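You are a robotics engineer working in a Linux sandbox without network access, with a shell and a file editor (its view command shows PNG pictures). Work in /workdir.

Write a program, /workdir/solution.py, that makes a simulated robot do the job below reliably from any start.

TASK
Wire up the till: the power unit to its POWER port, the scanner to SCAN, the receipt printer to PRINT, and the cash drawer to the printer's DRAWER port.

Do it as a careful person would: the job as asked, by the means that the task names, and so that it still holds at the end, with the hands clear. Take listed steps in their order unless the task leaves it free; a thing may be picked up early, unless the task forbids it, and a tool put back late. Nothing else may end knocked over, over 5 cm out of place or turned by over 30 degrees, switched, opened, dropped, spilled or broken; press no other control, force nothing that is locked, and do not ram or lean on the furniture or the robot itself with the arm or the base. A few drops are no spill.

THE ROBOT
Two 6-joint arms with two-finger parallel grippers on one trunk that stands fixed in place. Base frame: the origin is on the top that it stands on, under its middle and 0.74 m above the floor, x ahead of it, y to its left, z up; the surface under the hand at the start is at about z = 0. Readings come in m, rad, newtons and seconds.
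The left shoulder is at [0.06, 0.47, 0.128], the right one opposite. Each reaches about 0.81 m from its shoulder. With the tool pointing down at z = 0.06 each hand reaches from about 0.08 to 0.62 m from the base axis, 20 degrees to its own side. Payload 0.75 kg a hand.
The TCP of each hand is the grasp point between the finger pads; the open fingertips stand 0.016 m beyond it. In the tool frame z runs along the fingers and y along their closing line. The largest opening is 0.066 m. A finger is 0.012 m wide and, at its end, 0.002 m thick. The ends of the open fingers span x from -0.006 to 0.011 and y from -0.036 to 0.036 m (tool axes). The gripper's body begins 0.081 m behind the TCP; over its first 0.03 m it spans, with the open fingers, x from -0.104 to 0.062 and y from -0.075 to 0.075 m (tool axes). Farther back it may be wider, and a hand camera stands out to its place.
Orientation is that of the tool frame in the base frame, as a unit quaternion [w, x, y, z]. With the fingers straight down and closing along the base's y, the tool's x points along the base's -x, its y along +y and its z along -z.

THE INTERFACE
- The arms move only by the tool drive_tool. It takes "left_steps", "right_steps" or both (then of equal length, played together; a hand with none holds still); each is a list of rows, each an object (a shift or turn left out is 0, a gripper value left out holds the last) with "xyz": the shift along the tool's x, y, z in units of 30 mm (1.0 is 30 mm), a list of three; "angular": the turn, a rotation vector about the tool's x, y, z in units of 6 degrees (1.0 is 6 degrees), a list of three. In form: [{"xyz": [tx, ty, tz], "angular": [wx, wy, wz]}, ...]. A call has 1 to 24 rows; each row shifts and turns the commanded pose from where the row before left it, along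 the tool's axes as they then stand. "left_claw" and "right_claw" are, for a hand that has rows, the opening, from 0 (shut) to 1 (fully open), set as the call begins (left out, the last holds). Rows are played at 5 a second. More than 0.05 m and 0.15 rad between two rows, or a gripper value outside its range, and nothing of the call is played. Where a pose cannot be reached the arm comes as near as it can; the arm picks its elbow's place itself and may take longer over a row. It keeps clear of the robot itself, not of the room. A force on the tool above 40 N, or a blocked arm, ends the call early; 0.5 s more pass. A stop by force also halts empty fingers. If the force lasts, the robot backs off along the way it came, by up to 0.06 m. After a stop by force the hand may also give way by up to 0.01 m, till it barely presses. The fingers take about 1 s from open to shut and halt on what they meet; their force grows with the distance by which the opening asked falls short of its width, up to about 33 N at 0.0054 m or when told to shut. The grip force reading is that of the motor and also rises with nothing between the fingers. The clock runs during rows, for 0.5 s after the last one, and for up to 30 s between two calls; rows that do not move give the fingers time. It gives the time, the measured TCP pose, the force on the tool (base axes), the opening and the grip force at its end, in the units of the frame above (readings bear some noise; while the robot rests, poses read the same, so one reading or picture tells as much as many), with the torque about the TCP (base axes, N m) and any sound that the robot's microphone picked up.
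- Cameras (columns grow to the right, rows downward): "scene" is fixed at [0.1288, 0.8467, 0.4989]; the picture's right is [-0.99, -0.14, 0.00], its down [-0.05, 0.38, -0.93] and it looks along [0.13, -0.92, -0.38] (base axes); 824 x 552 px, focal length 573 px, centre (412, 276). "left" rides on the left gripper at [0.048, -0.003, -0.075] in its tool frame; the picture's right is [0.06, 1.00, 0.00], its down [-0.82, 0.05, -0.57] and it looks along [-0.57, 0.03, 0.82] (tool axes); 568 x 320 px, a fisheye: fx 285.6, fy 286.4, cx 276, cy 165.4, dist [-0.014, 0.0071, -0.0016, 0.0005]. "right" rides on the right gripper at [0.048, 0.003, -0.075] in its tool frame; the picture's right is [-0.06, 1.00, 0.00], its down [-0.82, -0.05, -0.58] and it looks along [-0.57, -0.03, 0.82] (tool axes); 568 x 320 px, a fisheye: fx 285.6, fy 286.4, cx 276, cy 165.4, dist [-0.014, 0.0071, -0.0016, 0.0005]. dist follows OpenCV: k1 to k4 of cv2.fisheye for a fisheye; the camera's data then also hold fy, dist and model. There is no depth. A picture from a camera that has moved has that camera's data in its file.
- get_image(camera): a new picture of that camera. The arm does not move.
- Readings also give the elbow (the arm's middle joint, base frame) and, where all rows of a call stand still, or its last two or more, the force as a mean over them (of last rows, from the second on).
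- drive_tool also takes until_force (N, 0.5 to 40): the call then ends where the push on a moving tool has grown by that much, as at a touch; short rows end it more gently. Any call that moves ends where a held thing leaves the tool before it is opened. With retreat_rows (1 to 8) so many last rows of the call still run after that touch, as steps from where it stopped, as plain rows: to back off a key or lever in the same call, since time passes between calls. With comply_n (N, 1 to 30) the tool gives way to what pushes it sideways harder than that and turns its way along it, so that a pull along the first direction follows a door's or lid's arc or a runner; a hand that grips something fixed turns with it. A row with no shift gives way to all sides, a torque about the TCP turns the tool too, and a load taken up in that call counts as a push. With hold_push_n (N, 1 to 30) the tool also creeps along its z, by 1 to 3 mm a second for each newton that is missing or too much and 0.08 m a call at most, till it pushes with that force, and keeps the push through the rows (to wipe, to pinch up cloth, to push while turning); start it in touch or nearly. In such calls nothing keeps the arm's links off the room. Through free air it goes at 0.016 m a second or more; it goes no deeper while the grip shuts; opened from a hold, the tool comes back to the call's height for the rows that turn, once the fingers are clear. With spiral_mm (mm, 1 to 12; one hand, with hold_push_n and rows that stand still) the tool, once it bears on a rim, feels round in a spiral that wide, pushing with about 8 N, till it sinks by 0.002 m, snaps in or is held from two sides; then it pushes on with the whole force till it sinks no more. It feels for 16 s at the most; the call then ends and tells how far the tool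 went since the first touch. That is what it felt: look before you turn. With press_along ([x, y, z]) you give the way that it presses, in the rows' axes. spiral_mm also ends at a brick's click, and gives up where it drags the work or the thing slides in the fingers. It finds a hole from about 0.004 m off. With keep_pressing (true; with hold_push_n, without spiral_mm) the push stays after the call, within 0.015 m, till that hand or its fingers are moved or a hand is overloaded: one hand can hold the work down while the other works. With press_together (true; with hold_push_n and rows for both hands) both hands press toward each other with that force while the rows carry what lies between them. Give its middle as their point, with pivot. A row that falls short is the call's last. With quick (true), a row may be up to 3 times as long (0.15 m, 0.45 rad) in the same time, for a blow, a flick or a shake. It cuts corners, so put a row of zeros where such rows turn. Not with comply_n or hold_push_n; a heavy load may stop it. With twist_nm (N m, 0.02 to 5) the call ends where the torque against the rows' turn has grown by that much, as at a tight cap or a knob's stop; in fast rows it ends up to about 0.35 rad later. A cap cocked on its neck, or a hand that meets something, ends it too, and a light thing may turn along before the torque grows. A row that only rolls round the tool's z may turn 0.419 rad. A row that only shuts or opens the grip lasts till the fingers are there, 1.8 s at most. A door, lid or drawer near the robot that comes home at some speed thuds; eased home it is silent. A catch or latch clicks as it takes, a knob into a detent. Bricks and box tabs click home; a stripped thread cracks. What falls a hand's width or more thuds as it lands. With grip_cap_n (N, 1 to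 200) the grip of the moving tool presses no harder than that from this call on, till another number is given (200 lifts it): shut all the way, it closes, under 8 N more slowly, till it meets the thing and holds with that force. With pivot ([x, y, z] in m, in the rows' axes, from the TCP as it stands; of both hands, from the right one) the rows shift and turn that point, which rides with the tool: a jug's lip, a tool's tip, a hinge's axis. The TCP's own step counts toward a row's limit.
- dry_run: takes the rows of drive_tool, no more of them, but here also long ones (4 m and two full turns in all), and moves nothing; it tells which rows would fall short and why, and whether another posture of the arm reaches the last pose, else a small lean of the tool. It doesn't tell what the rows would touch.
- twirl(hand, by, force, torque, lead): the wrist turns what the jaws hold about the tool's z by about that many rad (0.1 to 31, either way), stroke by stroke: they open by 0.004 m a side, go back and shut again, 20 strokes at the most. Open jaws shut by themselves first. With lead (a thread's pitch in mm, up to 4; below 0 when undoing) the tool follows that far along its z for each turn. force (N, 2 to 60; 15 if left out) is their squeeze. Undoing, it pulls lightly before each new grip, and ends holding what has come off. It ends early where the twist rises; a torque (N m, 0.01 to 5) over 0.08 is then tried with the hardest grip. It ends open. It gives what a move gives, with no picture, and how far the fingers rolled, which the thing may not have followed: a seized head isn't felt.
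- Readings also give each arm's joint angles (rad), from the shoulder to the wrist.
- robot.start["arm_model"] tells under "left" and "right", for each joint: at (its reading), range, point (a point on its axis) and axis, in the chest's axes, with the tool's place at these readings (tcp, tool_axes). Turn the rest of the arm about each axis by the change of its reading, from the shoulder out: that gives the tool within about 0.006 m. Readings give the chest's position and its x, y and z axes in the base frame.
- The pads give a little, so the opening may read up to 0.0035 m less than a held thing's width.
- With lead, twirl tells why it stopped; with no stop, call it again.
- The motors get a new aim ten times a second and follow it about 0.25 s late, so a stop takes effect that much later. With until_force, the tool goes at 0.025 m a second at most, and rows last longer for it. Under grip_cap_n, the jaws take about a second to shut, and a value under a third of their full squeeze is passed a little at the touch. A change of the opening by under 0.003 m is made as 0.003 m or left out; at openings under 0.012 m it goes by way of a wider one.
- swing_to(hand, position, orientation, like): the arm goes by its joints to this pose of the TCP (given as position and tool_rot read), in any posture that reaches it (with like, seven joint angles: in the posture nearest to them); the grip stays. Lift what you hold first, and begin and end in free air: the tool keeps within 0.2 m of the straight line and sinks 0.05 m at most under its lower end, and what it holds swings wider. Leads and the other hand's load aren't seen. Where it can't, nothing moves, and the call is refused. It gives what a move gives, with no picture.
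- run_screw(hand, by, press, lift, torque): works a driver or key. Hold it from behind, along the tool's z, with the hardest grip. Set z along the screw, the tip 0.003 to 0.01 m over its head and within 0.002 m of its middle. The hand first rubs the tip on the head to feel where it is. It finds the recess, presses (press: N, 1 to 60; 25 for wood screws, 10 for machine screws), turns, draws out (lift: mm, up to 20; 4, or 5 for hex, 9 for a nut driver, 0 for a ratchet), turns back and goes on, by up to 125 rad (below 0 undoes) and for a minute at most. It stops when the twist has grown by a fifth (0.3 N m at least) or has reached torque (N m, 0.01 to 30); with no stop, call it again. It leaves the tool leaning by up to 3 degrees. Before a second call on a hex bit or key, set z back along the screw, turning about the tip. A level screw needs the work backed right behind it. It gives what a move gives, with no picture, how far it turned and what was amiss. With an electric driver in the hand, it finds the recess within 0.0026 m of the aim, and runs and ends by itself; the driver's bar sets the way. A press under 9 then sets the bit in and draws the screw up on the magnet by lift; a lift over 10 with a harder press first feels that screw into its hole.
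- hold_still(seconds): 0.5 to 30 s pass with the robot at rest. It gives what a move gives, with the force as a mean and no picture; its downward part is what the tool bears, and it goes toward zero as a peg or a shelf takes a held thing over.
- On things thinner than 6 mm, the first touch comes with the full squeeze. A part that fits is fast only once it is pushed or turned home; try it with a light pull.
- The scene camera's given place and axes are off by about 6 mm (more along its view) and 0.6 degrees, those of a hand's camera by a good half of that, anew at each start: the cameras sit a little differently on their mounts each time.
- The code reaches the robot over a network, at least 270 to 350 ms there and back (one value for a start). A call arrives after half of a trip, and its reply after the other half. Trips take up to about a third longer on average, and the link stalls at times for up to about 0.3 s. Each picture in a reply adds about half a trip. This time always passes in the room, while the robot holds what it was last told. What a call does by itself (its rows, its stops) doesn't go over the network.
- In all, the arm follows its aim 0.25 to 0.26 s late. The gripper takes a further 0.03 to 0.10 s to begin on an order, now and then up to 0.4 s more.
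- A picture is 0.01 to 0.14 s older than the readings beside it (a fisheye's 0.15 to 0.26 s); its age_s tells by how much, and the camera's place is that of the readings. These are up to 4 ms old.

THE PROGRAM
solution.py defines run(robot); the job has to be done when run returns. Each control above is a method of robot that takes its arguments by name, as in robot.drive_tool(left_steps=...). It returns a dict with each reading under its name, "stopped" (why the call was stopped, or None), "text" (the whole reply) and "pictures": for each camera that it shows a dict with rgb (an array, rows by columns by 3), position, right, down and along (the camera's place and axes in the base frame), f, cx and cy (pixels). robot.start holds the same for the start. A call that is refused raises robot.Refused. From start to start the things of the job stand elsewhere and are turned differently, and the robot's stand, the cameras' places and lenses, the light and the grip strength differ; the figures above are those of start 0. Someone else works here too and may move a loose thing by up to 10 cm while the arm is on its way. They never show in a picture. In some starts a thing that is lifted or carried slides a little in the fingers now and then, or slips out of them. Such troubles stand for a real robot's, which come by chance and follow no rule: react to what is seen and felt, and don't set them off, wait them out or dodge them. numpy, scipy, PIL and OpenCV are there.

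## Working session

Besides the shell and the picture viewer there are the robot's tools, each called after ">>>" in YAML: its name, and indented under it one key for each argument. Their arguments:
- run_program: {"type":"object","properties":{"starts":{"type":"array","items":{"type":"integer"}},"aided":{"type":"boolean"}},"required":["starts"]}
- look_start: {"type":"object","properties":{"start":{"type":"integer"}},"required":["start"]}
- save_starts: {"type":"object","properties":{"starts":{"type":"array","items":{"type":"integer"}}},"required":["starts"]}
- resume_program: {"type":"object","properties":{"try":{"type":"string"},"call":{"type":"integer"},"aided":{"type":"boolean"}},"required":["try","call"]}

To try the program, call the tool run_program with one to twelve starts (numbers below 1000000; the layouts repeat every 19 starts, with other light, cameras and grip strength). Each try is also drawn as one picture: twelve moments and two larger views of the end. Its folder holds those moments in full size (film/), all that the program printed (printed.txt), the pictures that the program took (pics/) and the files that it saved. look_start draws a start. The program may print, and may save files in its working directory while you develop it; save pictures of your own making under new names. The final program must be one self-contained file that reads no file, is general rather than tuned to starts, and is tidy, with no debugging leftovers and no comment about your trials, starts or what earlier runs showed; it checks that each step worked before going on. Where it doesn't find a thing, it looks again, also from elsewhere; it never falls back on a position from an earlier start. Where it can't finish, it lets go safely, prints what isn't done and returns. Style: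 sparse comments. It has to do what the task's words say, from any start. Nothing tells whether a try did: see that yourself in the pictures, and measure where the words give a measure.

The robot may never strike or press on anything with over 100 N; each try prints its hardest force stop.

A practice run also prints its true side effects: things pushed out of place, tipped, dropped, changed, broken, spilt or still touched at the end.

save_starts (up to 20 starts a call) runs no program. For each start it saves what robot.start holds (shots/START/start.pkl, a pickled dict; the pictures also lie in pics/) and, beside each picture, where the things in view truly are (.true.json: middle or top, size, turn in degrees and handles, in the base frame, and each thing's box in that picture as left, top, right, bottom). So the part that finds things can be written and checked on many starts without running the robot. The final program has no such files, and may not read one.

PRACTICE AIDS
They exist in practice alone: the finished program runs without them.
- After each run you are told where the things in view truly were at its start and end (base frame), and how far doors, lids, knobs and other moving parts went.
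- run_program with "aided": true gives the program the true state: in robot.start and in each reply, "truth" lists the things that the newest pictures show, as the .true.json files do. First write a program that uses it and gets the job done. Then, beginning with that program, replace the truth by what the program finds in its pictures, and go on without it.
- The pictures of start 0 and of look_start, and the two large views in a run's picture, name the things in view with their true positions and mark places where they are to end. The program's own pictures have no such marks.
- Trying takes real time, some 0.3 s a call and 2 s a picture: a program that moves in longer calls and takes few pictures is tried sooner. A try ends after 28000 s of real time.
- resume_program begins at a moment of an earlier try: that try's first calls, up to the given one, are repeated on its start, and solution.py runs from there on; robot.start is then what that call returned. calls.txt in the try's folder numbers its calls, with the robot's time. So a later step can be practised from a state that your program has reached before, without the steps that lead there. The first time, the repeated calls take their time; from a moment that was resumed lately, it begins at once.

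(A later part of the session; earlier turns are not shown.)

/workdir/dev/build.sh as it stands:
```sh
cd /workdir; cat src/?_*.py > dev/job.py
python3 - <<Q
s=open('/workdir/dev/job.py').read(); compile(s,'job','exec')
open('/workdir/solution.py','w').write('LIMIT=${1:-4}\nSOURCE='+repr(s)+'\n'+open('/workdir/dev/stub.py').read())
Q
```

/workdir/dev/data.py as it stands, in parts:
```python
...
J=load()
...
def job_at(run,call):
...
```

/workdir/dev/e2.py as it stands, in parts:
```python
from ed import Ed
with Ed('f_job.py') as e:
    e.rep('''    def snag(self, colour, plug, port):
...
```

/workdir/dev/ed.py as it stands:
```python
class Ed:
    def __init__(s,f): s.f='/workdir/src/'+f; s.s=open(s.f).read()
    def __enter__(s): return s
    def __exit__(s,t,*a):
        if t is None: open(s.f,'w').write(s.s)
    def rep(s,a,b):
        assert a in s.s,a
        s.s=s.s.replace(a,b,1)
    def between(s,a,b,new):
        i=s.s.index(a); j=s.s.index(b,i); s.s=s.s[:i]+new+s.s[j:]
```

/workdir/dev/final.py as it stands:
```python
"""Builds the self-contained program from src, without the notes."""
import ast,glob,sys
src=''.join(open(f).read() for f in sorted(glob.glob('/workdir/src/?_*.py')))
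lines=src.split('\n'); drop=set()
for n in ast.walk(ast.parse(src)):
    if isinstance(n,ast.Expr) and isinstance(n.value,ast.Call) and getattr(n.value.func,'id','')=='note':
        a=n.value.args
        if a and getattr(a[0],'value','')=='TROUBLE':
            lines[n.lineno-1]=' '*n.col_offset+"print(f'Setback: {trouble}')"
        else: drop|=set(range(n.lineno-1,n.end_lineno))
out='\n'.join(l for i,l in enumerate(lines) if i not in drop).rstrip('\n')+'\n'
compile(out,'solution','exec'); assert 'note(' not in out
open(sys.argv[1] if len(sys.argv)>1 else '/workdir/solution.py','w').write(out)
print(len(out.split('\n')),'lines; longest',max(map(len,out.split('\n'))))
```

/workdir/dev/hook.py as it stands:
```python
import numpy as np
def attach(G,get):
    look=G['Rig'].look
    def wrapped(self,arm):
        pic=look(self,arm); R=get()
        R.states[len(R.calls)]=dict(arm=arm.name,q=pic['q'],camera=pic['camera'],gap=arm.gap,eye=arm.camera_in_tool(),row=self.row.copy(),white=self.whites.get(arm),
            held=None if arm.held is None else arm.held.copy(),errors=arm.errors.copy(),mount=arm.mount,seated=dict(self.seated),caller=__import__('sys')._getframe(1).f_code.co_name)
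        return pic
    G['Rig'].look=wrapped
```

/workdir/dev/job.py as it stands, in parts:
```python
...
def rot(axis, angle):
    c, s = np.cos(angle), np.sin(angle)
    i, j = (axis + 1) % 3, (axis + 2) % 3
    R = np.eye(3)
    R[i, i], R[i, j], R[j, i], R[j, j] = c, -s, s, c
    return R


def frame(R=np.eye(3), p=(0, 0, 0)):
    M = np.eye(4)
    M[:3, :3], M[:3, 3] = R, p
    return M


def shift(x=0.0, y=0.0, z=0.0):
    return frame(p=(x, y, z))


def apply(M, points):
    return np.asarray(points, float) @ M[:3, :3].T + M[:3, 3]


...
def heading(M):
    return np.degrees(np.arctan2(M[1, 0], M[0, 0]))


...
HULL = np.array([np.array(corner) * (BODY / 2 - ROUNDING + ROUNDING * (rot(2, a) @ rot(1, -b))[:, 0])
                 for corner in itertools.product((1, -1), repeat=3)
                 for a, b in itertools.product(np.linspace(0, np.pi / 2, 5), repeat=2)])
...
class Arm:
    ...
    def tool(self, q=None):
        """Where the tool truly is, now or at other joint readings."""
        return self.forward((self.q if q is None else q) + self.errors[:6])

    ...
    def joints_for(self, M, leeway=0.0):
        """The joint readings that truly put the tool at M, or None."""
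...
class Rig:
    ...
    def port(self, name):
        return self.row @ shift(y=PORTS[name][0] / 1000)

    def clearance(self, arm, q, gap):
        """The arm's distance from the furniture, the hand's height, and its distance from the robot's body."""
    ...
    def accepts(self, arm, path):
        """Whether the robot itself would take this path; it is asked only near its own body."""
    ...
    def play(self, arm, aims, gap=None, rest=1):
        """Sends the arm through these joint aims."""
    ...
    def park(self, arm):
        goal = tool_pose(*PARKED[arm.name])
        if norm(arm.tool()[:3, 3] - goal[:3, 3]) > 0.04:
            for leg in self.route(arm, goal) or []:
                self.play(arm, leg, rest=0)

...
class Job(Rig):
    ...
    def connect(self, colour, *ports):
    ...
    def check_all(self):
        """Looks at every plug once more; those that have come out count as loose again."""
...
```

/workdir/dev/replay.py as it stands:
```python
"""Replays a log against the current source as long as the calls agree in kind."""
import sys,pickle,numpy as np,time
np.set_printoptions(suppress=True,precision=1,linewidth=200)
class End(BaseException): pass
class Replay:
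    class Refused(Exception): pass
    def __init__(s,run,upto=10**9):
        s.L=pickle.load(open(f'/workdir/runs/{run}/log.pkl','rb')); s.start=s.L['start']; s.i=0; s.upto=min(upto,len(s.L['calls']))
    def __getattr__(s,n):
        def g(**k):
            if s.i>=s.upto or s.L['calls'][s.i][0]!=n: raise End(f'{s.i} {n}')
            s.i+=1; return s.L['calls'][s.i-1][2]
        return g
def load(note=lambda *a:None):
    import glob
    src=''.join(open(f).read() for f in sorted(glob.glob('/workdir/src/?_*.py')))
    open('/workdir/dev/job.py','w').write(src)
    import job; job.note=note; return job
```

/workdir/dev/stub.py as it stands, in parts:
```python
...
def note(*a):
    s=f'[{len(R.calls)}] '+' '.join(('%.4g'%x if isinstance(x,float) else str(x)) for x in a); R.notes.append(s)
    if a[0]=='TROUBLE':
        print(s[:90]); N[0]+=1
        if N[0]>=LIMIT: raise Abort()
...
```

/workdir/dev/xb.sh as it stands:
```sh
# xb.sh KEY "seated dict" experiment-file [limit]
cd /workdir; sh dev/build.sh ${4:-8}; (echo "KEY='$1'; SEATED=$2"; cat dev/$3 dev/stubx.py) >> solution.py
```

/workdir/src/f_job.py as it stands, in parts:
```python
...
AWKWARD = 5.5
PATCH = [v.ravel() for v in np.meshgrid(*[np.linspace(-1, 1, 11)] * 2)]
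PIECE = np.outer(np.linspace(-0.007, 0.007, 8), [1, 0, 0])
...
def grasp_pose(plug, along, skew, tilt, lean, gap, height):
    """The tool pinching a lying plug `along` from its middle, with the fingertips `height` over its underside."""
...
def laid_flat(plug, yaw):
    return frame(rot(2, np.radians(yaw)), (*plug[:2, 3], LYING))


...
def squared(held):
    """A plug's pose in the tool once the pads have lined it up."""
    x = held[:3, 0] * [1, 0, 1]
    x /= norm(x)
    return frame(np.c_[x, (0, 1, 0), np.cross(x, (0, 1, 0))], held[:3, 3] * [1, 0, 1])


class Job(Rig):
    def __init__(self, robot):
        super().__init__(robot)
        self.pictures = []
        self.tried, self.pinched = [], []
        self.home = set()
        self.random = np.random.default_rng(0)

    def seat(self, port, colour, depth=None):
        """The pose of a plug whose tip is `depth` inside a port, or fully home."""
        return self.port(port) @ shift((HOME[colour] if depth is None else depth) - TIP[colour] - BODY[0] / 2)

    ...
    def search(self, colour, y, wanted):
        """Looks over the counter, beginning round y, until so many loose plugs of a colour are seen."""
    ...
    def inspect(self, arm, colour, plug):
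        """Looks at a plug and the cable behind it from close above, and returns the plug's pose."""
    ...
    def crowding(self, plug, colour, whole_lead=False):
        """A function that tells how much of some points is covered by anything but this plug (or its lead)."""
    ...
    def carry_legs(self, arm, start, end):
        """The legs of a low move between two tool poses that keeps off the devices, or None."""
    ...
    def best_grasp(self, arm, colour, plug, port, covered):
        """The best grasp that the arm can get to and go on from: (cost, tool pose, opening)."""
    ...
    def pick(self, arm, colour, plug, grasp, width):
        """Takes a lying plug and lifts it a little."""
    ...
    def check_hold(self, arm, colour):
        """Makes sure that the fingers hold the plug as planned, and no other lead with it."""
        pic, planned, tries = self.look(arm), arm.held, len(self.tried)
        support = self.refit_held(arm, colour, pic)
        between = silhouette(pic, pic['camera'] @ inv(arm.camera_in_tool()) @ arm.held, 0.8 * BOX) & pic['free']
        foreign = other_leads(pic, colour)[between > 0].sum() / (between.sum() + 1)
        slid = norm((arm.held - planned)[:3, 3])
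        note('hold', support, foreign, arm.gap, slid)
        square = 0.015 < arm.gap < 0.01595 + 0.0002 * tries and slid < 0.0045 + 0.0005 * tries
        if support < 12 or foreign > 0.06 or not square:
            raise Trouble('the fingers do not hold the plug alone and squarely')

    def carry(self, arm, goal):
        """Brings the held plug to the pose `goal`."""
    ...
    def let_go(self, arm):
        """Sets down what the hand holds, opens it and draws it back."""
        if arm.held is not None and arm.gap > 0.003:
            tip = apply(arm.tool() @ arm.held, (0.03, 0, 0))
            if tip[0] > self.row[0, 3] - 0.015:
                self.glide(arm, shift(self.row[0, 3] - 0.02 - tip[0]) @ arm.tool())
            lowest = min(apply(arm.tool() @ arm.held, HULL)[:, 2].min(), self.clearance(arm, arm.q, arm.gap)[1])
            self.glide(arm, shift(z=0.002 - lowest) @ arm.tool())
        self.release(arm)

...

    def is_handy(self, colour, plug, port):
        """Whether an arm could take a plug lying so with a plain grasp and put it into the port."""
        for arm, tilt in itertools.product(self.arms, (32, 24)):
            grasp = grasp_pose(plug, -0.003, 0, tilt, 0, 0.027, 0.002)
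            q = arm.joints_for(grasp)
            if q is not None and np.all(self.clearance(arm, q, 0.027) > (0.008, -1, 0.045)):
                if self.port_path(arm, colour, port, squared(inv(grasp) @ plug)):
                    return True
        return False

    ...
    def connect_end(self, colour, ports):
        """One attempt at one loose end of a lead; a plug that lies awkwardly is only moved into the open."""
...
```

```bash
cd /workdir; cat src/d_arm.py src/e_rig.py; cat dev/stubx.py; ls dev/x*.py; grep -n "def side_grab" -A25 dev/*.py | head -60
```

```text
# ---------------------------------------------------------------- the arms
UPPER_ARM, FOREARM, HAND = np.array([0.05955, 0, 0.3]), 0.3, 0.1997
JOINT_LOW = np.array([-3.0, -1.75, 0.5, -2.95, 0.2, -2.98])
JOINT_HIGH = np.array([3.0, 1.18, 3.03, 2.95, 2.13, 2.98])
STIFFNESS = np.array([65, 250, 200, 70, 100, 50.0])
ERROR_SPREAD = np.array([15, 10, 10, 50, 20, 60, 3.5, 3.5, 3.5, 4, 4, 4]) / 1000
OPEN = 0.066

# Outline of the hand in tool axes (mm); the fingers' y is counted from their inner face.
FINGER = np.array([(-4, 2, 16), (8, 2, 16), (-11, 8, 0), (14, 8, 0), (-17, 14, -15), (20, 14, -15),
                   (-24, 20, -28), (26, 20, -28), (0, 22, -30), (-30, 26, -42), (32, 26, -42), (0, 27, -45),
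                   (-22, 28, -60), (22, 28, -60)]) / 1000
PALM = np.array([(x, y, z) for y in range(-76, 77, 19) for x, z in ((-30, -100), (30, -100), (-20, -80), (20, -80))]
                + [(x, y, -80) for y in (-76, 76) for x in (-10, 0, 10)]
                + [(x, y, z) for y in (-22, 0, 22) for x, z in ((-112, -122), (-104, -108), (-95, -95), (-62, -110))]
                + [(55, 0, -75), (63, 0, -87)] + [(x, 0, z) for x in (-10, 10) for z in (0, -12, -24)]) / 1000


class Arm:
    """Kinematics of one arm, with what has been learnt of its errors."""

    def __init__(self, name, start):
        self.name = name
        self.side = 1 if name == 'right' else -1
        self.shoulder = np.array([0.06, -0.47 * self.side, 0.128])
        self.errors = np.zeros(12)
        self.read(start)
        self.aim = self.q.copy()
        self.slack = np.zeros(6)
        self.mount = inv(self.forward(self.q)) @ camera_pose(start['pictures'][name])
        self.eye = None
        self.held = None

    def read(self, reply):
        R = Rotation.from_quat(np.roll(reply[self.name + '_tool_rot'], -1)).as_matrix()
        self.q = self.inverse(frame(R, reply[self.name + '_position']))
        if self.q is None:
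            self.q = np.delete(reply[self.name + '_joint angles'], 2)
        self.force = np.array(reply[self.name + '_ft_force'])
        self.gap = reply[self.name + '_finger_gap']

    def links(self, q):
        upper = rot(2, self.side * q[0]) @ rot(1, q[1])
        fore = upper @ rot(1, q[2])
        elbow = self.shoulder + upper @ UPPER_ARM
        wrist = elbow + FOREARM * fore[:, 2]
        R = fore @ rot(2, self.side * q[3]) @ rot(1, q[4]) @ rot(2, self.side * q[5])
        return frame(R, wrist + HAND * R[:, 2]), wrist, elbow, self.shoulder + UPPER_ARM[2] * upper[:, 2]

    def forward(self, q):
        return self.links(q)[0]

    def inverse(self, M):
        w = M[:3, 3] - HAND * M[:3, 2] - self.shoulder
        r, d, upper = np.hypot(w[0], w[1]), norm(w), norm(UPPER_ARM)
        cosine = (upper ** 2 + d ** 2 - FOREARM ** 2) / (2 * upper * d)
        if abs(cosine) > 1:
            return None
        azimuth, a = np.arctan2(w[1], w[0]), np.arctan2(r, w[2]) - np.arccos(cosine)
        lift = a - np.arctan2(UPPER_ARM[0], UPPER_ARM[2])
        fore = np.arctan2(r - upper * np.sin(a), w[2] - upper * np.cos(a))
        W = (rot(2, azimuth) @ rot(1, fore)).T @ M[:3, :3]
        return np.array([self.side * azimuth, lift, fore - lift, self.side * np.arctan2(W[1, 2], W[0, 2]),
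                         np.arccos(np.clip(W[2, 2], -1, 1)), self.side * np.arctan2(W[2, 1], -W[2, 0])])

    def tool(self, q=None):
        """Where the tool truly is, now or at other joint readings."""
        return self.forward((self.q if q is None else q) + self.errors[:6])

    def camera(self, q, errors):
        return self.forward(q + errors[:6]) @ self.mount @ from_vector(errors[6:])

    def camera_in_tool(self):
        return self.mount @ from_vector(self.errors[6:])

    def rates(self, q):
        """The tool's shift and turn in base axes for each joint."""
        back = frame(self.forward(q)[:3, :3].T)
        return jacobian(lambda v: to_vector(self.forward(v) @ back), q)[1]

    def sticking(self):
        """How far each joint's aim can run ahead before the joint follows."""
        return np.array([4, 2 + 20 * norm((self.links(self.q)[1] - self.shoulder)[:2]), 7, 2.5, 2.2, 4]) / 1000

    def joints_for(self, M, leeway=0.0):
        """The joint readings that truly put the tool at M, or None."""
        q = self.inverse(M)
        if q is not None:
            q = q - self.errors[:6]
            if np.all(q > JOINT_LOW - leeway) and np.all(q < JOINT_HIGH + leeway):
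                return q
        return None

    def numbers(self, M):
        """The arguments of tool_pose for M, with the yaw counted the way the wrist turns."""
        yaw, lean, tilt = Rotation.from_matrix(M[:3, :3] @ np.diag([-1.0, 1, -1])).as_euler('ZXY', degrees=True)
        x, y, _ = apply(M, (0, 0, -HAND)) - self.shoulder
        return np.r_[M[:3, 3], yaw + 360 * round((np.degrees(np.arctan2(y, x)) - yaw) / 360), -tilt, lean]

    def line(self, start, goal, step):
        """Joint readings along a straight move of the tool, or None."""
        a, b = self.numbers(start), self.numbers(goal)
        count = int(max(norm(b[:3] - a[:3]) / step, norm(b[3:] - a[3:]) / (220 * step))) + 1
        path = [self.joints_for(tool_pose(*n), 0.03) for n in np.linspace(a, b, count + 1)]
        if any(q is None for q in path) or abs(np.diff(path, axis=0)).max() > 0.6:
            return None
        return path[1:]

    def swing(self, a, b):
        """Joint readings evenly between a and b, close enough to be rows."""
        poses = [self.forward(q) for q in np.linspace(a, b, 7)]
        steps = np.array([to_vector(inv(A) @ B) for A, B in zip(poses, poses[1:])])
        count = int(6 * max(norm(steps[:, :3], axis=1).max() / 0.035, norm(steps[:, 3:], axis=1).max() / 0.13)) + 1
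        return list(np.linspace(a, b, count + 1)[1:])

    def rows(self, start, path):
        poses = [self.forward(q) for q in [start] + list(path)]
        steps = [to_vector(inv(A) @ B) for A, B in zip(poses, poses[1:])]
        return [{'xyz': list(v[:3] / 0.03), 'angular': list(v[3:] / np.radians(6))} for v in steps]

    def shape(self, q, gap):
        """Balls that cover the arm: centres and radii. The hand's outline comes first."""
        M, wrist, elbow, top = self.links(q + self.errors[:6])
        finger = FINGER + [0, gap / 2, 0]
        hand = apply(M, np.vstack([finger, finger * [1, -1, 1], PALM]))
        fore = np.vstack([apply(M, [(0, 0, -0.125), (0, 0, -0.165)]), np.linspace(wrist, elbow, 7)])
        across = 0.045 * rot(2, self.side * q[0])[:, 1]
        beam = [top + across, top - across, elbow + across, elbow - across]
        return np.vstack([hand, fore, beam]), np.r_[np.zeros(len(hand)), np.full(len(fore), 0.037), np.full(4, 0.013)]


# ---------------------------------------------------------------- moving and looking
# What stands on the counter, in the row frame (mm): x from, x to, y from, y to, height.
FURNITURE = np.array([
    (0, 130, 270, 350, 82), (0, 100, 153, 237, 80), (14, 90, 163, 227, 171),
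    (0, 250, -110, 110, 78), (95, 250, -135, 135, 335),
    (0, 180, -275, -145, 96), (15, 160, -267, -153, 118), (0, 300, -498, -312, 92),
    (65, 400, 345, 700, 330), (-400, 400, 505, 800, 90), (-900, 900, -900, -670, 2000)]) / 1000
MAST = np.array([(0, 0, 0), (-0.27, 0, 0.5)])
PARKED = {'left': (0.23, 0.42, 0.24, -20), 'right': (0.30, -0.45, 0.22, 0)}
# Views of the faces for learning an arm's errors: row x and y, height, yaw, tilt, lean.
SURVEY = {
    'left': [(-0.10, -0.06, 0.08, -25, 25, 10), (-0.10, 0, 0.08, 25, 40, 0), (-0.12, 0, 0.10, 65, 25, 0),
             (-0.09, 0.195, 0.08, 15, 35, -15), (-0.07, 0.29, 0.08, 0, 22, 0), (-0.12, 0.15, 0.10, -65, 25, 0)],
    'right': [(-0.10, -0.03, 0.08, 25, 40, 0), (-0.12, -0.2, 0.10, 65, 25, 0), (-0.08, -0.177, 0.07, 0, 35, 15),
              (-0.06, -0.34, 0.07, 0, 35, 0), (-0.10, -0.243, 0.08, -20, 25, -15), (-0.12, -0.2, 0.10, -65, 25, 0)]}


class Trouble(Exception):
    """A step did not work."""


class Rig:
    """Both arms in front of the devices: safe moves, pictures, and calibration."""

    def __init__(self, robot):
        self.robot = robot
        self.left, self.right = self.arms = Arm('left', robot.start), Arm('right', robot.start)
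        self.row = shift(0.28, 0.075, PORT_HEIGHT)
        self.views = []
        self.whites = {}
        self.seated = {}
        self.snapped = False

    def other(self, arm):
        return self.left if arm is self.right else self.right

    def port(self, name):
        return self.row @ shift(y=PORTS[name][0] / 1000)

    def clearance(self, arm, q, gap):
        """The arm's distance from the furniture, the hand's height, and its distance from the robot's body."""
        centres, radii = arm.shape(q, gap)
        x, y, _ = apply(inv(self.row), centres).T[:, :, None]
        plugs = [np.array((-42, 0, PORTS[port][0] - 9, PORTS[port][0] + 9, 40)) / 1000 for port in self.seated]
        x0, x1, y0, y1, top = np.vstack([FURNITURE, *plugs]).T
        out = np.stack([np.maximum(x0 - x, x - x1), np.maximum(y0 - y, y - y1), centres[:, 2:] - top])
        room = (norm(np.maximum(out, 0), axis=0) + np.minimum(out.max(0), 0)).min(1) - radii
        hand = centres[radii == 0]
        base = norm(hand - np.minimum(arm.shoulder, hand * [0, 0, 1] + [9, 9, 0]), axis=1).min() - 0.085
        mast = norm(centres - np.outer(np.clip(centres @ MAST[1] / (MAST[1] @ MAST[1]), 0, 1), MAST[1]), axis=1) - radii
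        return np.array([room.min(), hand[:, 2].min(), min(base, mast.min() - 0.03)])

    def is_clear(self, arm, path, gap, room, floor):
        return path is not None and all(np.all(self.clearance(arm, q, gap) > (room, floor, 0)) for q in path)

    def accepts(self, arm, path):
        """Whether the robot itself would take this path; it is asked only near its own body."""
        if min(self.clearance(arm, q, OPEN)[2] for q in path) > 0.06:
            return True
        path = arm.swing(arm.aim, path[0]) + list(path)
        path = [path[round(i)] for i in np.linspace(len(path) - 1, 0, min(len(path), 24))[::-1]]
        try:
            return 'fall short' not in self.robot.dry_run(**{arm.name + '_steps': arm.rows(arm.aim, path)})['text']
        except self.robot.Refused:
            return False

    def play(self, arm, aims, gap=None, rest=1):
        """Sends the arm through these joint aims."""
        aims = [q for a, b in zip([arm.aim] + aims, aims) for q in arm.swing(a, b)] + [(aims or [arm.aim])[-1]] * rest
        for i in range(0, len(aims), 24):
            order = {arm.name + '_steps': arm.rows(arm.aim, aims[i:i + 24])}
            if gap is not None:
                order[arm.name + '_claw'] = gap / OPEN
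            try:
                reply = self.robot.drive_tool(**order)
            except self.robot.Refused as refusal:
                raise Trouble(f'a move was refused: {refusal}')
            self.snapped |= 'snap' in reply['text']
            band = arm.sticking()
            for q in aims[i:i + 24]:
                arm.slack, arm.aim = np.clip(arm.slack + q - arm.aim, -band, band), q
            for each in self.arms:
                each.read(reply)
            if reply['stopped'] or 'out of reach' in reply['text']:
                for each in self.arms if reply['stopped'] else [arm]:
                    each.aim, each.slack = each.q.copy(), np.zeros(6)
                raise Trouble(reply['stopped'] or 'a pose was out of reach')

    def glide(self, arm, goal, step=0.008):
        """A short straight move that allows for the joints' sticking."""
        path = arm.line(arm.tool(), goal, step)
        if path is None:
            raise Trouble('a pose was out of reach')
        change = path[-1] - arm.q
        loosen = (arm.sticking() * np.sign(change) - arm.slack) * np.clip(abs(change) / 0.012, 0, 1)
        self.play(arm, [arm.aim + loosen + q - arm.q for q in path])

    def creep(self, arm, step, run_up=0.0):
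        """Shifts the aim slowly; a run-up from behind first takes up the joints' sticking."""
        M = arm.forward(arm.aim)
        if run_up:
            poses = [shift(*step) @ shift(-run_up * part) @ M for part in (1, 1, 0.72, 0.5, 0.32, 0.18, 0.09, 0.04, 0)]
        else:
            poses = [shift(*step * part) @ M for part in (0.45, 0.75, 0.92, 1)]
        aims = [arm.inverse(P) for P in poses]
        if any(q is None for q in aims):
            raise Trouble('a pose was out of reach')
        self.play(arm, aims, rest=0)

    def route(self, arm, goal, gap=OPEN):
        """The legs of a free move to the tool pose `goal`, or None."""
        def escapes(q):
            found = [(0, [q])]
            for x, z in ((0, 0.05), (-0.05, 0.05), (0, 0.12), (-0.07, 0.12), (0, 0.2)):
                via = arm.joints_for(shift(x, 0, z) @ arm.tool(q))
                if via is not None and abs(via - q).max() < 1.5:
                    found.append((np.hypot(x, z), [q, via]))
            return found

        end = arm.joints_for(goal)
        if end is None or not self.is_clear(arm, [end], gap, 0.004, 0.005):
            return None
        least = np.minimum(self.clearance(arm, arm.aim, gap), self.clearance(arm, end, gap)) - 0.002
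        least = np.minimum(least, (0.018, 0.05, 0.01))
        hub = arm.joints_for(tool_pose(0.24, -0.14 * arm.side, 0.16, 30 * arm.side, 10))
        parked = arm.joints_for(tool_pose(*PARKED[arm.name]))
        middles = (0, []), (0.3, [hub]), (0.5, [parked]), (0.7, [parked, hub]), (0.7, [hub, parked])
        choices = [(a + b + c, up + middle + down[::-1])
                   for (a, up), (b, down), (c, middle) in itertools.product(escapes(arm.aim), escapes(end), middles)]
        asked = 0
        for _, stops in sorted(choices, key=lambda choice: choice[0]):
            legs = [arm.swing(a, b) for a, b in zip(stops, stops[1:])]
            if all(np.all(self.clearance(arm, q, gap) > least) for leg in legs for q in leg):
                if self.accepts(arm, sum(legs, [])):
                    return legs
                asked += 1
                if asked == 3:
                    break
        return None

    def travel(self, arm, goal, gap=OPEN):
        """Parks the other arm and makes a free move if there is a way."""
        self.park(self.other(arm))
        legs = self.route(arm, goal, gap)
        if legs is None:
            return False
        if arm.gap > gap + 0.002:
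            self.play(arm, [], gap, rest=3)
        for leg in legs:
            self.play(arm, leg, gap if leg is legs[-1] else None, rest=leg is legs[-1])
        if arm.gap < gap - 0.002:
            self.play(arm, [], gap, rest=3)
        return True

    def park(self, arm):
        goal = tool_pose(*PARKED[arm.name])
        if norm(arm.tool()[:3, 3] - goal[:3, 3]) > 0.04:
            for leg in self.route(arm, goal) or []:
                self.play(arm, leg, rest=0)

    def look(self, arm):
        pic = dict(self.robot.get_image(camera=arm.name)['pictures'][arm.name])
        q = arm.inverse(camera_pose(pic) @ inv(arm.mount))
        pic['q'] = arm.q if q is None else q
        pic['camera'] = arm.camera(pic['q'], arm.errors)
        pic['gray'] = pic['rgb'][..., :2].astype('f4').mean(-1)
        pic['free'] = 1 - finger_mask(pic, arm.camera_in_tool(), arm.gap)
        uv, seen = from_above(pic, np.arange(0.05, self.row[0, 3] - 0.01, 0.005), np.arange(-0.45, 0.45, 0.005), 0)
        counter = sample(pic['rgb'], uv)[seen].astype('f4')
        if len(counter) > 200:
            self.whites[arm] = np.median(counter[counter.sum(1) >= np.median(counter.sum(1))], 0)
        white = self.whites.get(arm, np.percentile(pic['rgb'], 85, axis=(0, 1)))
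        pic['balanced'] = blur(pic['rgb'] * (170 / white).astype('f4'), 0.6)
        return pic

    def learn(self, arm=None, pic=None, fit=None):
        """Adds a view of the faces, and fits the row's place and the arms' errors to all views."""
        if fit:
            spread = 2 * inv(fit[1] + np.diag(np.repeat([0.02, 0.06], 3) ** -2.0))
            spread += np.diag(np.repeat([0.0007, 0.003], 3) ** 2)
            self.views.append((arm, pic['q'], fit[0], np.linalg.cholesky(inv(spread)).T))

        def unpack(v):
            return frame(rot(2, v[3]), v[:3]), {self.left: v[4:16], self.right: v[16:]}

        def misses(v):
            row, errors = unpack(v)
            out = [weight @ to_vector(inv(row @ seen) @ a.camera(q, errors[a])) for a, q, seen, weight in self.views]
            out += [(errors[a][6:9] - a.eye) / 0.0007 for a in self.arms if a.eye is not None]
            out += [(v[2:4] - (PORT_HEIGHT, 0)) / (0.0005, 0.005), v[4:] / np.tile(ERROR_SPREAD, 2)]
            return np.concatenate(out)

        v = np.r_[self.row[:3, 3], np.radians(heading(self.row)), self.left.errors, self.right.errors]
        n = 6 * len(self.views)
        for turn in range(6):
            r, J = jacobian(misses, v)
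            w = np.ones(len(r))
            if turn > 1:
                w[:n] = np.repeat((1 + (r[:n].reshape(-1, 6) ** 2).sum(1) / 25) ** -0.5, 6)
            v = v - np.linalg.lstsq(J * w[:, None], r * w, rcond=None)[0]
        note('learn', (r[:n].reshape(-1, 6) ** 2).sum(1).round(), v[:4] * 1000)
        self.row, errors = unpack(v)
        for each in self.arms:
            each.errors = errors[each]

    def find_eye(self, arm, pics):
        """Measures where the camera sits against the open fingers, which stay dark in all pictures."""
        brightest = np.sort([pic['balanced'].mean(-1) for pic in pics], 0)[-2 if len(pics) > 5 else -1]
        points, tangents = [], []
        for side in (1, -1):
            corners = finger_outline(side, OPEN)
            for k, span in enumerate(((0.62, 0.97, 14), (0.15, 0.85, 8), (0.04, 0.3, 14))):
                points += list(corners[k] + np.outer(np.linspace(*span), corners[k + 1] - corners[k]))
                tangents += [side * (corners[k + 1] - corners[k])] * span[2]
        points, tangents = np.array(points), np.array(tangents)

        def outline(pic, M):
            return points, *with_normals(pic, M, points, tangents)

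        M, _, share = fit_outline(dict(pics[0], balanced=np.dstack([brightest] * 3)), inv(arm.mount),
                                  np.repeat((0.004, 0.002), 3), outline, 'black', (24, 12, 6, 3, 2))
        if share > 0.7:
            arm.eye = to_vector(inv(arm.mount) @ inv(M))[:3]
            self.learn()

    def calibrate(self, arm):
        """Finds the till with this arm's camera, then learns the arm's errors from several views."""
        for y, z, yaw in ((0.08, 0.14, 5), (0.02, 0.12, 0), (0.13, 0.12, 0), (0.05, 0.17, 15), (-0.05, 0.13, 10)):
            if self.travel(arm, tool_pose(0.2, y - 0.04 * arm.side, z, yaw * arm.side, 25)):
                pic = self.look(arm)
                fit = search_till(pic, pic['camera'])
                if fit and fit[2] >= 18:
                    break
        else:
            raise Trouble('the till was not found')
        self.learn(arm, pic, fit)
        pics = [pic]
        for x, y, z, *angles in SURVEY[arm.name]:
            if self.travel(arm, tool_pose(self.row[0, 3] + x, self.row[1, 3] + y, z, *angles)):
                pics.append(self.look(arm))
                fit = locate_camera(pics[-1], inv(self.row) @ pics[-1]['camera'], 20, (0.02, 0.06))
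                if fit and fit[2] >= 14:
                    self.learn(arm, pics[-1], fit)
        self.find_eye(arm, pics)


# experiment variant for runs without a log
def run(robot):
    global R
    import pickle,os
    from scipy.spatial.transform import Rotation
    R=Log(robot); N[0]=0; G=_G
    start=dict(R.hold_still(seconds=0.5))
    start['pictures']={n:R.get_image(camera=n)['pictures'][n] for n in ('left','right')}
    class S: pass
    s=S(); s.start=start; job=G['Job'](s); job.robot=R
    for a in job.arms:
        M=G['shift'](z=0.01)@a.forward(a.q)
        rep=R.swing_to(hand=a.name,position=list(M[:3,3]),orientation=list(np.roll(Rotation.from_matrix(M[:3,:3]).as_quat(),1)),like=list(start[a.name+'_joint angles']))
        a.aim=a.inverse(M); a.read(rep)
    job.seated.update(SEATED)
    cache=f'/workdir/dev/cal_{KEY}.pkl'
    try:
        if os.path.exists(cache):
            job.row,d=pickle.load(open(cache,'rb'))
            for a in job.arms: a.errors,a.eye,job.whites[a]=d[a.name]
        else:
            for a in (job.right,job.left): job.calibrate(a)
            pickle.dump((job.row,{a.name:(a.errors,a.eye,job.whites[a]) for a in job.arms}),open(cache,'wb'))
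        note('calib',job.row[:3,3]*1000)
        experiment(job,G)
    except Abort: print('aborted')
    finally: R.save(); open('notes.txt','w').write('\n'.join(R.notes)+'\n')
dev/x1.py
dev/x1a.py
dev/x2.py
dev/x3.py
dev/x4.py
dev/x5.py
dev/x6.py
dev/x1a.py:47:def side_grab(job,G,colour,pick,arms=None):
dev/x1a.py-48-    plugs=job.search(colour,0.0,2); plug=max(plugs,key=pick)
dev/x1a.py-49-    for arm in arms or job.arms:
dev/x1a.py-50-        try:
dev/x1a.py-51-            plug=job.inspect(arm,colour,plug)
dev/x1a.py-52-            cost,grasp,width=job.best_grasp(arm,colour,plug,None,job.crowding(plug,colour))
dev/x1a.py-53-            if grasp is None: continue
dev/x1a.py-54-            job.pick(arm,colour,plug,grasp,width); job.tried=[]
dev/x1a.py-55-            note('GRAB',plug[:3,3]*1000,heading(plug),'FLAT' if arm.gap>0.015 else 'SIDE'); return arm
dev/x1a.py-56-        except Trouble as t: note('trouble',t); job.recover()
dev/x1a.py-57-def scene(job): job.robot.get_image(camera='scene'); note('scene')
dev/x1a.py-58-def stem_roll(job,G,colour,plug,sign,wait=0):
dev/x1a.py-59-    for a in job.arms:
dev/x1a.py-60-        stops=stops_for(job,a,plug,sign)
dev/x1a.py-61-        if stops and job.travel(a,stops[0],0.014):
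dev/x1a.py-62-            job.grip(a,stops[1])
dev/x1a.py-63-            for s in stops[2:5]: job.glide(a,s)
dev/x1a.py-64-            scene(job)
dev/x1a.py-65-            for k in range(wait): job.robot.hold_still(seconds=30)
dev/x1a.py-66-            job.look(a)
dev/x1a.py-67-            job.play(a,[],0.014,rest=3); job.look(a)
dev/x1a.py-68-            job.glide(a,stops[5]); job.look(a); note('rolled',sign,wait)
dev/x1a.py-69-            return
dev/x1a.py-70-    note('no roll')
dev/x1a.py-71-def experiment(job,G):
dev/x1a.py-72-    globals().update({k:G[k] for k in 'shift laid_flat heading frame rot inv apply HULL grasp_pose norm Trouble'.split()})
--
dev/x1a.py:115:    def side_grab():
dev/x1a.py-116-        plug=job.search(COLOUR,far[1]+0.1,1)[0]; arm=job.right if ARM=='r' else job.left
dev/x1a.py-117-        plug=job.inspect(arm,COLOUR,plug)
dev/x1a.py-118-        cost,grasp,width=job.best_grasp(arm,COLOUR,plug,None,job.crowding(plug,COLOUR))
dev/x1a.py-119-        job.pick(arm,COLOUR,plug,grasp,width); job.tried=[]
dev/x1a.py-120-        note('GRAB',plug[:3,3]*1000,heading(plug),arm.gap,'FLAT' if arm.gap>0.015 else 'SIDE'); return arm
dev/x1a.py-121-    scene(job)
dev/x1a.py-122-    for L,H,drag,sides in PLAN:
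dev/x1a.py-123-        try:
dev/x1a.py-124-            arm=side_grab()
dev/x1a.py-125-            if arm.gap>0.015: job.let_go(arm); break
dev/x1a.py-126-            note('try',L,H,drag)
dev/x1a.py-127-            over_roll(job,G,arm,COLOUR,L,H,far,drag,sides); job.park(arm); scene(job)
dev/x1a.py-128-        except Trouble as t: note('trouble',t); job.recover()
dev/x1a.py-129-def over_roll(job,G,arm,colour,L,H,far,pull,sides):
dev/x1a.py-130-    plug=arm.tool()@arm.held; root=apply(job.seat(ANCHOR,colour),(-0.03,0,0))
dev/x1a.py-131-    spots=[]
dev/x1a.py-132-    for b,t,side in itertools.product(range(90,271,10),(0,20,-20,40,-40),sides):
dev/x1a.py-133-        ray=frame(rot(2,np.radians(b)),(*root[:2],0.0075))
dev/x1a.py-134-        def at(z,a,drag=0.35,ray=ray,t=t): return ray@shift(np.sqrt(drag**2-(z-0.025)**2),0,z)@frame(rot(2,np.radians(t)))@shift(0.03)@frame(rot(0,a))
dev/x1a.py-135-        spots.append((3*norm(at(0,0)[:2,3]-plug[:2,3])+abs(t)/40+abs(b-180)/50,at,side))
dev/x1a.py-136-    for cost,at,side in sorted(spots,key=lambda s:s[0]):
dev/x1a.py-137-        way=np.vstack([np.linspace(a,b,8) for a,b in (((0.02,0,.35),(H,0.8,.35)),((H,0.8,.35),(H,L,.35)),((H,L,.365),(H,L,.407)),((H,L,.37),(0.03,0.95,.37)))])
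dev/x1a.py-138-        path=[arm.joints_for(at(z,side*a,d)@inv(arm.held)) for z,a,d in way]
dev/x1a.py-139-        if any(q is None for q in path) or abs(np.diff(path,axis=0)).max()>0.6: continue
dev/x1a.py-140-        if job.is_clear(arm,path,0.027,0.04,0.008) and job.accepts(arm,path) and job.carry_legs(arm,arm.tool(arm.aim),at(0.02,0)@inv(arm.held)):
--
dev/x3.py:1:def side_grab(job,G,colour,pick,arms=None):
dev/x3.py-2-    plugs=job.search(colour,0.0,2); plug=max(plugs,key=pick)
dev/x3.py-3-    for arm in arms or job.arms:
dev/x3.py-4-        try:
dev/x3.py-5-            plug=job.inspect(arm,colour,plug)
dev/x3.py-6-            cost,grasp,width=job.best_grasp(arm,colour,plug,None,job.crowding(plug,colour))
```

```bash
cd /workdir; python3 dev/final.py; cd dev; grep -h -E "SPOT|GRAB|try|down|trouble|far" ../runs/041_start189/notes.txt | cut -c1-160; echo; grep -h -E "SPOT|GRAB|try|down|trouble|far" ../runs/045_start189/notes.txt | cut -c1-160; cat data.py; cat stub.py
```

```text
1582 lines; longest 120
[27] GRAB [253.1  65.7   8.4] 57.34 SIDE
[27] try 1.6 0.1 0.41
[27] far [ 0.3 -0.3]
[28] SPOT 0.3258 [254.2 124.7   7.5] 101.3 -1
[36] down [257.6 117.5  13.9] [ 1.1  3.7 -2.1]
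[56] GRAB [252.7 117.8   7.6] 89.85 FLAT
[56] try 1.9 0.14 0.41
[56] far [ 0.3 -0.3]
[57] SPOT 0.3504 [252.7  87.5   7.5] 101.5 -1
[65] down [254.6  79.6  14.5] [ 0.7  0.7 -1.5]
[86] GRAB [241.   70.6  10.7] 110.3 SIDE
[86] try 2.2 0.2 0.39
[86] far [ 0.3 -0.4]
[86] SPOT 0.2636 [240.6  12.1   7.5] 105 -1
[94] down [238.    5.2  14.3] [-1.2 -0.5 -3.4]
[121] GRAB [231.6   7.2   7.3] 136.3 FLAT
[121] try 1.9 0.14 0.41
[121] far [ 0.3 -0.4]
[121] SPOT 0.105 [231.3   6.1   7.5] 104.3 -1
[129] down [230.5  -0.8  17.9] [-1.1  0.3 -3.4]
[155] GRAB [226.2   0.8   8.2] 102.3 SIDE
[155] try 2.2 0.2 0.39
[155] far [ 0.3 -0.4]
[155] SPOT 0.1927 [225.2 -59.4   7.5] 106.2 -1
[163] down [225.  -65.2  18.7] [-0.3 -2.7 -0.1]
[183] GRAB [223.3 -62.3   6. ] 95.14 FLAT

[24] GRAB [ 229.5 -172.7    7.1] -168 0.0138 SIDE
[24] try 1.8 0.12 5
[26] SPOT 1.919 [ 62.3 -48.5   7.5] 120 -1
[42] trouble stopped in row 10 (right hand): the force on the tool passed its limit at 42 N (the readings are from after the stop) (hand on the robot's body); t
[160] trouble the plug has moved
import sys,os,pickle,glob; sys.path.insert(0,'/workdir/dev')
from replay import *
import hook,cv2
J=load()
def states(run):
    L=pickle.load(open(f'/workdir/runs/{run}/log.pkl','rb'))
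    if 'states' not in L:
        from log import Log
        t=open(f'/workdir/runs/{run}/solution.py').read(); G0={}; exec(t[:t.index('\nimport sys,time')],G0)
        G={'note':lambda *a:None}; exec(G0['SOURCE'],G); R=Log(Replay(run)); hook.attach(G,lambda:R)
        try: G['run'](R)
        except End as e: print('end',e)
        L['states']=R.states; pickle.dump(L,open(f'/workdir/runs/{run}/log.pkl','wb'))
    return L
def picture(L,i):
    s=L['states'][i]; r=L['calls'][i-1][2]; pic=dict(r['pictures'][s['arm']]); pic.update(camera=s['camera'],q=s['q'])
    pic['gray']=pic['rgb'][...,:2].astype('f4').mean(-1); pic['free']=1-J.finger_mask(pic,s['eye'],s['gap'])
    w=s['white'] if s['white'] is not None else np.percentile(pic['rgb'],85,axis=(0,1))
    pic['balanced']=J.blur(pic['rgb']*(170/w).astype('f4'),0.6); pic['truth']=r.get('truth'); return pic,s
def draw(pic,Ms,scale=3,centre=None,half=70):
    im=np.clip(pic['balanced'][...,::-1],0,255).astype('u1'); im=(255*(im/255)**.6).astype('u1'); im=cv2.resize(im,None,fx=scale,fy=scale,interpolation=cv2.INTER_CUBIC)
    for M,c in Ms:
        _,uv,_=J.plug_outline(pic,J.inv(pic['camera'])@M)
        for p in uv: cv2.circle(im,tuple(((p+.5)*scale).astype(int).tolist()),1,c,-1)
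    if centre is not None:
        u=(J.project(pic,J.apply(J.inv(pic['camera']),centre))+.5)*scale
        im=cv2.getRectSubPix(im,(2*half*scale,2*half*scale),tuple(map(float,u)))
    return im[::-1,::-1].copy()
class Fake:
    class Refused(Exception): pass
    def __init__(s,st): s.start=st
    def dry_run(s,**k): return {'text':''}
def job_at(run,call):
    L=states(run); job=J.Job(Fake(L['start']))
    r=next(c[2] for c in L['calls'][:call][::-1] if c[0]=='drive_tool')
    for a in job.arms: a.read(r); a.aim=a.q.copy()
    for i,s in L['states'].items():
        if i>call: break
        a=getattr(job,s['arm']); a.errors=s['errors']; a.held=s['held']; job.row=s['row']; job.seated=s['seated']
        if s['held'] is not None: job.pictures=[]
        elif s['caller']=='scan': job.pictures.append(picture(L,i)[0])
    job.pictures=job.pictures[-4:]
    for pic in job.pictures: pic['plugs']={c:J.find_plugs(pic,c,job.row[0,3]-.003) for c in J.TIP}
    return job,L
import sys,time,traceback; sys.path.insert(0,'/workdir/dev')
from log import Log
import numpy as np
np.set_printoptions(suppress=True,precision=1,linewidth=200,legacy='1.25')
R=None; N=[0]
class Abort(BaseException): pass
def note(*a):
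    s=f'[{len(R.calls)}] '+' '.join(('%.4g'%x if isinstance(x,float) else str(x)) for x in a); R.notes.append(s)
    if a[0]=='TROUBLE':
        print(s[:90]); N[0]+=1
        if N[0]>=LIMIT: raise Abort()
_G={'note':note}
exec(compile(SOURCE,'job','exec'),_G)
import hook; hook.attach(_G,lambda:R)
def run(robot):
    global R; R=Log(robot); t=time.process_time(); t0=time.time(); N[0]=0
    try: _G['run'](R)
    except Abort: print('aborted')
    finally:
        R.save(); open('notes.txt','w').write('\n'.join(R.notes)+'\n'); print('cpu',round(time.process_time()-t),'real',round(time.time()-t0))
```

```bash
cd /workdir/dev; cat > e_roll.py <<'EOF'
from ed import Ed
with Ed('f_job.py') as e:
    e.rep("""PATCH = [v""", """# The heights and angles through which a plug on its side is rolled, and how far from its other end.
ROLL = np.linspace([(0.02, 0), (0.13, 0.5), (0.13, 1.85)], [(0.13, 0.5), (0.13, 1.85), (0.025, 0.95)], 8, axis=1)
STRETCH = 0.41
PATCH = [v""")
    e.rep("""        self.tried, self.pinched = [], []
        self.home = set()""", """        self.tried, self.pinched = [], []
        self.on_side = 0
        self.home = set()""")
    e.rep("""        square = 0.015 <""", """        self.on_side += 0.013 < arm.gap < 0.0145
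        square = 0.015 <""")
    e.rep("""    def is_handy(self, colour, plug, port):""", '''    def roll_spots(self, arm, plug, grasp, far):
        """Places where a plug can be rolled with its lead stretched from `far`, best first: (tool pose, joints)."""
        held, spots = squared(inv(grasp) @ plug), []
        for x, y in itertools.product(np.arange(0.16, self.row[0, 3] - 0.06, 0.02), np.arange(-0.24, 0.25, 0.02)):
            away = np.array([x, y]) - far[:2, 3]
            cost = 30 * abs(norm(away) - STRETCH) + 3 * norm((x, y) - plug[:2, 3])
            spots += [(cost + abs(turn) / 40, laid_flat(shift(x, y), np.degrees(np.arctan2(*away[::-1])) + turn))
                      for turn in range(-60, 61, 20)]
        for _, spot in sorted(spots, key=lambda spot: spot[0])[:300]:
            poses = [shift(z=z) @ spot @ frame(rot(0, -arm.side * a)) @ inv(held) for z, a in np.vstack(ROLL)]
            path = [arm.joints_for(M) for M in poses]
            if (all(q is not None for q in path) and abs(np.diff(path, axis=0)).max() < 0.6
                    and all(np.all(self.clearance(arm, q, 0.027) > (0.04, 0.004, 0.03)) for q in path)
                    and self.accepts(arm, path) and self.carry_legs(arm, shift(z=0.02) @ grasp, poses[0])):
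                yield spot, path

    def roll_over(self, colour, y):
        """Turns a loose lead whose plugs lie on their sides: one is rolled well beyond flat, and the other follows."""
        ends = sorted(self.search(colour, y, 2), key=lambda M: M[1, 3])
        if len(ends) < 2:
            return
        options = [(self.left, ends[0], ends[-1]), (self.right, ends[-1], ends[0])]
        for arm, plug, far in sorted(options, key=lambda option: abs(option[1][1, 3])):
            plug = self.inspect(arm, colour, plug)
            _, grasp, width = self.best_grasp(arm, colour, plug, None, self.crowding(plug, colour))
            for spot, path in [] if grasp is None else self.roll_spots(arm, plug, grasp, far):
                note('roll', arm.name, spot[:3, 3] * 1000, heading(spot), far[:3, 3] * 1000)
                self.pick(arm, colour, plug, grasp, width)
                note('roll gap', arm.gap)
                if 0.013 < arm.gap < 0.0145:
                    self.carry(arm, arm.tool(path[0]) @ arm.held)
                    self.play(arm, path[:16], rest=3)
                    self.play(arm, path[16:])
                    self.tried = []
                return self.let_go(arm)

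    def is_handy(self, colour, plug, port):''')
    e.rep("""            lowest = min(apply(arm.tool() @ arm.held, HULL)[:, 2].min(), self.clearance(arm, arm.q, arm.gap)[1])""",
          """            lowest = min(apply(arm.tool() @ arm.held, HULL)[:, 2].min(), self.clearance(arm, arm.q, 0.027)[1])""")
    e.rep("""        self.tried, self.pinched = [], []
        for _ in range(12):
            missing = [p for p in ports if p not in self.seated]
            if not missing:
                return
            try:
                self.connect_end(colour, missing)""", """        self.tried, self.pinched, self.on_side = [], [], 0
        for _ in range(12):
            missing = [p for p in ports if p not in self.seated]
            if not missing:
                return
            try:
                if self.on_side > 1 and len(missing) == 2:
                    self.on_side = 0
                    self.roll_over(colour, self.port(ports[0])[1, 3])
                else:
                    self.connect_end(colour, missing)""")
EOF
PYTHONPATH=. python3 e_roll.py; cd ..; sh dev/build.sh 25; cd dev
cat > t_roll.py <<'EOF'
from data import *
import time
job,L=job_at('035_start144',120)
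print(job.row[:3,3], job.seated)
for seated in ({}, dict(OUT='red',POWER='red',SCANNER='blue',SCAN='blue'), dict(OUT='red',POWER='red',SCANNER='blue',SCAN='blue',PRINTER='black',PRINT='black')):
  job.seated=seated
  for a,b in (((.25,.46,80),(.25,.08,-80)),((.25,.33,80),(.25,-.03,-80)),((.25,.07,60),(.3,-.3,-80)),((.2,.15,100),(.25,-.2,-80)),((.25,-.05,80),(.25,-.42,-80)),((.12,.0,120),(.2,-.3,-80))):
    A=J.laid_flat(J.shift(*a[:2]),a[2]); B=J.laid_flat(J.shift(*b[:2]),b[2])
    for arm,p,f in ((job.right,A,B),(job.left,B,A)):
        g=J.grasp_pose(p,-.003,0,20,0,.027,.002); t=time.time()
        r=next(job.roll_spots(arm,p,g,f),None) if arm.joints_for(g) is not None else 'nograsp'
        print(len(seated),a,b,arm.name,r if r is None or r=='nograsp' else (r[0][:2,3].round(2),round(J.heading(r[0])),np.min([job.clearance(arm,q,.027) for q in r[1]],0).round(3).tolist(), round(np.linalg.norm((r[0]-f)[:2,3]),3)),round(time.time()-t,1))
EOF
python3 t_roll.py
```

```text
[0.4 0.1 0. ] {'OUT': 'red'}
0 (0.25, 0.46, 80) (0.25, 0.08, -80) right nograsp 0.0
0 (0.25, 0.46, 80) (0.25, 0.08, -80) left (array([0.3, 0.1]), -89, [0.052, 0.017, 0.092], np.float64(0.4)) 0.0
0 (0.25, 0.33, 80) (0.25, -0.03, -80) right nograsp 0.0
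0 (0.25, 0.33, 80) (0.25, -0.03, -80) left (array([ 0.3, -0.1]), -89, [0.05, 0.017, 0.03], np.float64(0.41)) 0.0
0 (0.25, 0.07, 60) (0.3, -0.3, -80) right (array([0.3, 0.1]), 96, [0.048, 0.017, 0.039], np.float64(0.402)) 0.1
0 (0.25, 0.07, 60) (0.3, -0.3, -80) left nograsp 0.0
0 (0.2, 0.15, 100) (0.25, -0.2, -80) right (array([0.2, 0.2]), 92, [0.067, 0.017, 0.035], np.float64(0.36)) 0.1
0 (0.2, 0.15, 100) (0.25, -0.2, -80) left nograsp 0.0
0 (0.25, -0.05, 80) (0.25, -0.42, -80) right (array([ 0.2, -0. ]), 97, [0.098, 0.017, 0.037], np.float64(0.403)) 0.0
0 (0.25, -0.05, 80) (0.25, -0.42, -80) left nograsp 0.0
0 (0.12, 0.0, 120) (0.2, -0.3, -80) right (array([0.3, 0.1]), 79, [0.045, 0.017, 0.054], np.float64(0.408)) 0.0
0 (0.12, 0.0, 120) (0.2, -0.3, -80) left nograsp 0.0
4 (0.25, 0.46, 80) (0.25, 0.08, -80) right nograsp 0.0
4 (0.25, 0.46, 80) (0.25, 0.08, -80) left (array([0.3, 0.1]), -89, [0.048, 0.017, 0.092], np.float64(0.4)) 0.0
4 (0.25, 0.33, 80) (0.25, -0.03, -80) right nograsp 0.0
4 (0.25, 0.33, 80) (0.25, -0.03, -80) left (array([ 0.3, -0.1]), -89, [0.05, 0.017, 0.03], np.float64(0.41)) 0.0
4 (0.25, 0.07, 60) (0.3, -0.3, -80) right (array([0.3, 0.1]), 96, [0.042, 0.017, 0.039], np.float64(0.402)) 0.1
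4 (0.25, 0.07, 60) (0.3, -0.3, -80) left nograsp 0.0
4 (0.2, 0.15, 100) (0.25, -0.2, -80) right (array([0.2, 0.2]), 92, [0.064, 0.017, 0.035], np.float64(0.36)) 0.1
4 (0.2, 0.15, 100) (0.25, -0.2, -80) left nograsp 0.0
4 (0.25, -0.05, 80) (0.25, -0.42, -80) right (array([ 0.2, -0. ]), 97, [0.098, 0.017, 0.037], np.float64(0.403)) 0.0
4 (0.25, -0.05, 80) (0.25, -0.42, -80) left nograsp 0.0
4 (0.12, 0.0, 120) (0.2, -0.3, -80) right (array([0.3, 0.1]), 81, [0.051, 0.017, 0.038], np.float64(0.404)) 0.1
4 (0.12, 0.0, 120) (0.2, -0.3, -80) left nograsp 0.0
6 (0.25, 0.46, 80) (0.25, 0.08, -80) right nograsp 0.0
6 (0.25, 0.46, 80) (0.25, 0.08, -80) left (array([0.3, 0.1]), -89, [0.048, 0.017, 0.092], np.float64(0.4)) 0.0
6 (0.25, 0.33, 80) (0.25, -0.03, -80) right nograsp 0.0
6 (0.25, 0.33, 80) (0.25, -0.03, -80) left (array([ 0.3, -0.1]), -89, [0.05, 0.017, 0.03], np.float64(0.41)) 0.0
6 (0.25, 0.07, 60) (0.3, -0.3, -80) right (array([0.3, 0.1]), 96, [0.042, 0.017, 0.039], np.float64(0.402)) 0.1
6 (0.25, 0.07, 60) (0.3, -0.3, -80) left nograsp 0.0
6 (0.2, 0.15, 100) (0.25, -0.2, -80) right (array([0.2, 0.2]), 92, [0.064, 0.017, 0.035], np.float64(0.36)) 0.1
6 (0.2, 0.15, 100) (0.25, -0.2, -80) left nograsp 0.0
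6 (0.25, -0.05, 80) (0.25, -0.42, -80) right (array([ 0.2, -0. ]), 97, [0.094, 0.017, 0.037], np.float64(0.403)) 0.0
6 (0.25, -0.05, 80) (0.25, -0.42, -80) left nograsp 0.0
6 (0.12, 0.0, 120) (0.2, -0.3, -80) right (array([0.3, 0.1]), 81, [0.051, 0.017, 0.038], np.float64(0.404)) 0.1
6 (0.12, 0.0, 120) (0.2, -0.3, -80) left nograsp 0.0
```

```bash
cd /workdir/dev; cat > x7.py <<'EOF'
def experiment(job,G):
    for lead in G['LEADS'][2:]: job.connect(*lead)
    job.check_all()
    for a in job.arms: job.park(a)
    print(job.home)
EOF
sh xb.sh 189 "dict(OUT='red',POWER='red',SCANNER='blue',SCAN='blue')" x7.py 20; grep -n "" ../runs/036_start189/calls.txt | sed -n 232,242p | cut -c1-150
```

```text
232:232 433.2 s get_image
233:233 436.2 s drive_tool
234:234 436.5 s get_image
235:235 439.9 s drive_tool
236:236 442.0 s drive_tool
237:237 442.3 s get_image
238:238 444.2 s drive_tool
239:239 445.6 s drive_tool
240:240 447.2 s drive_tool
241:241 449.5 s drive_tool
242:242 451.1 s drive_tool
```

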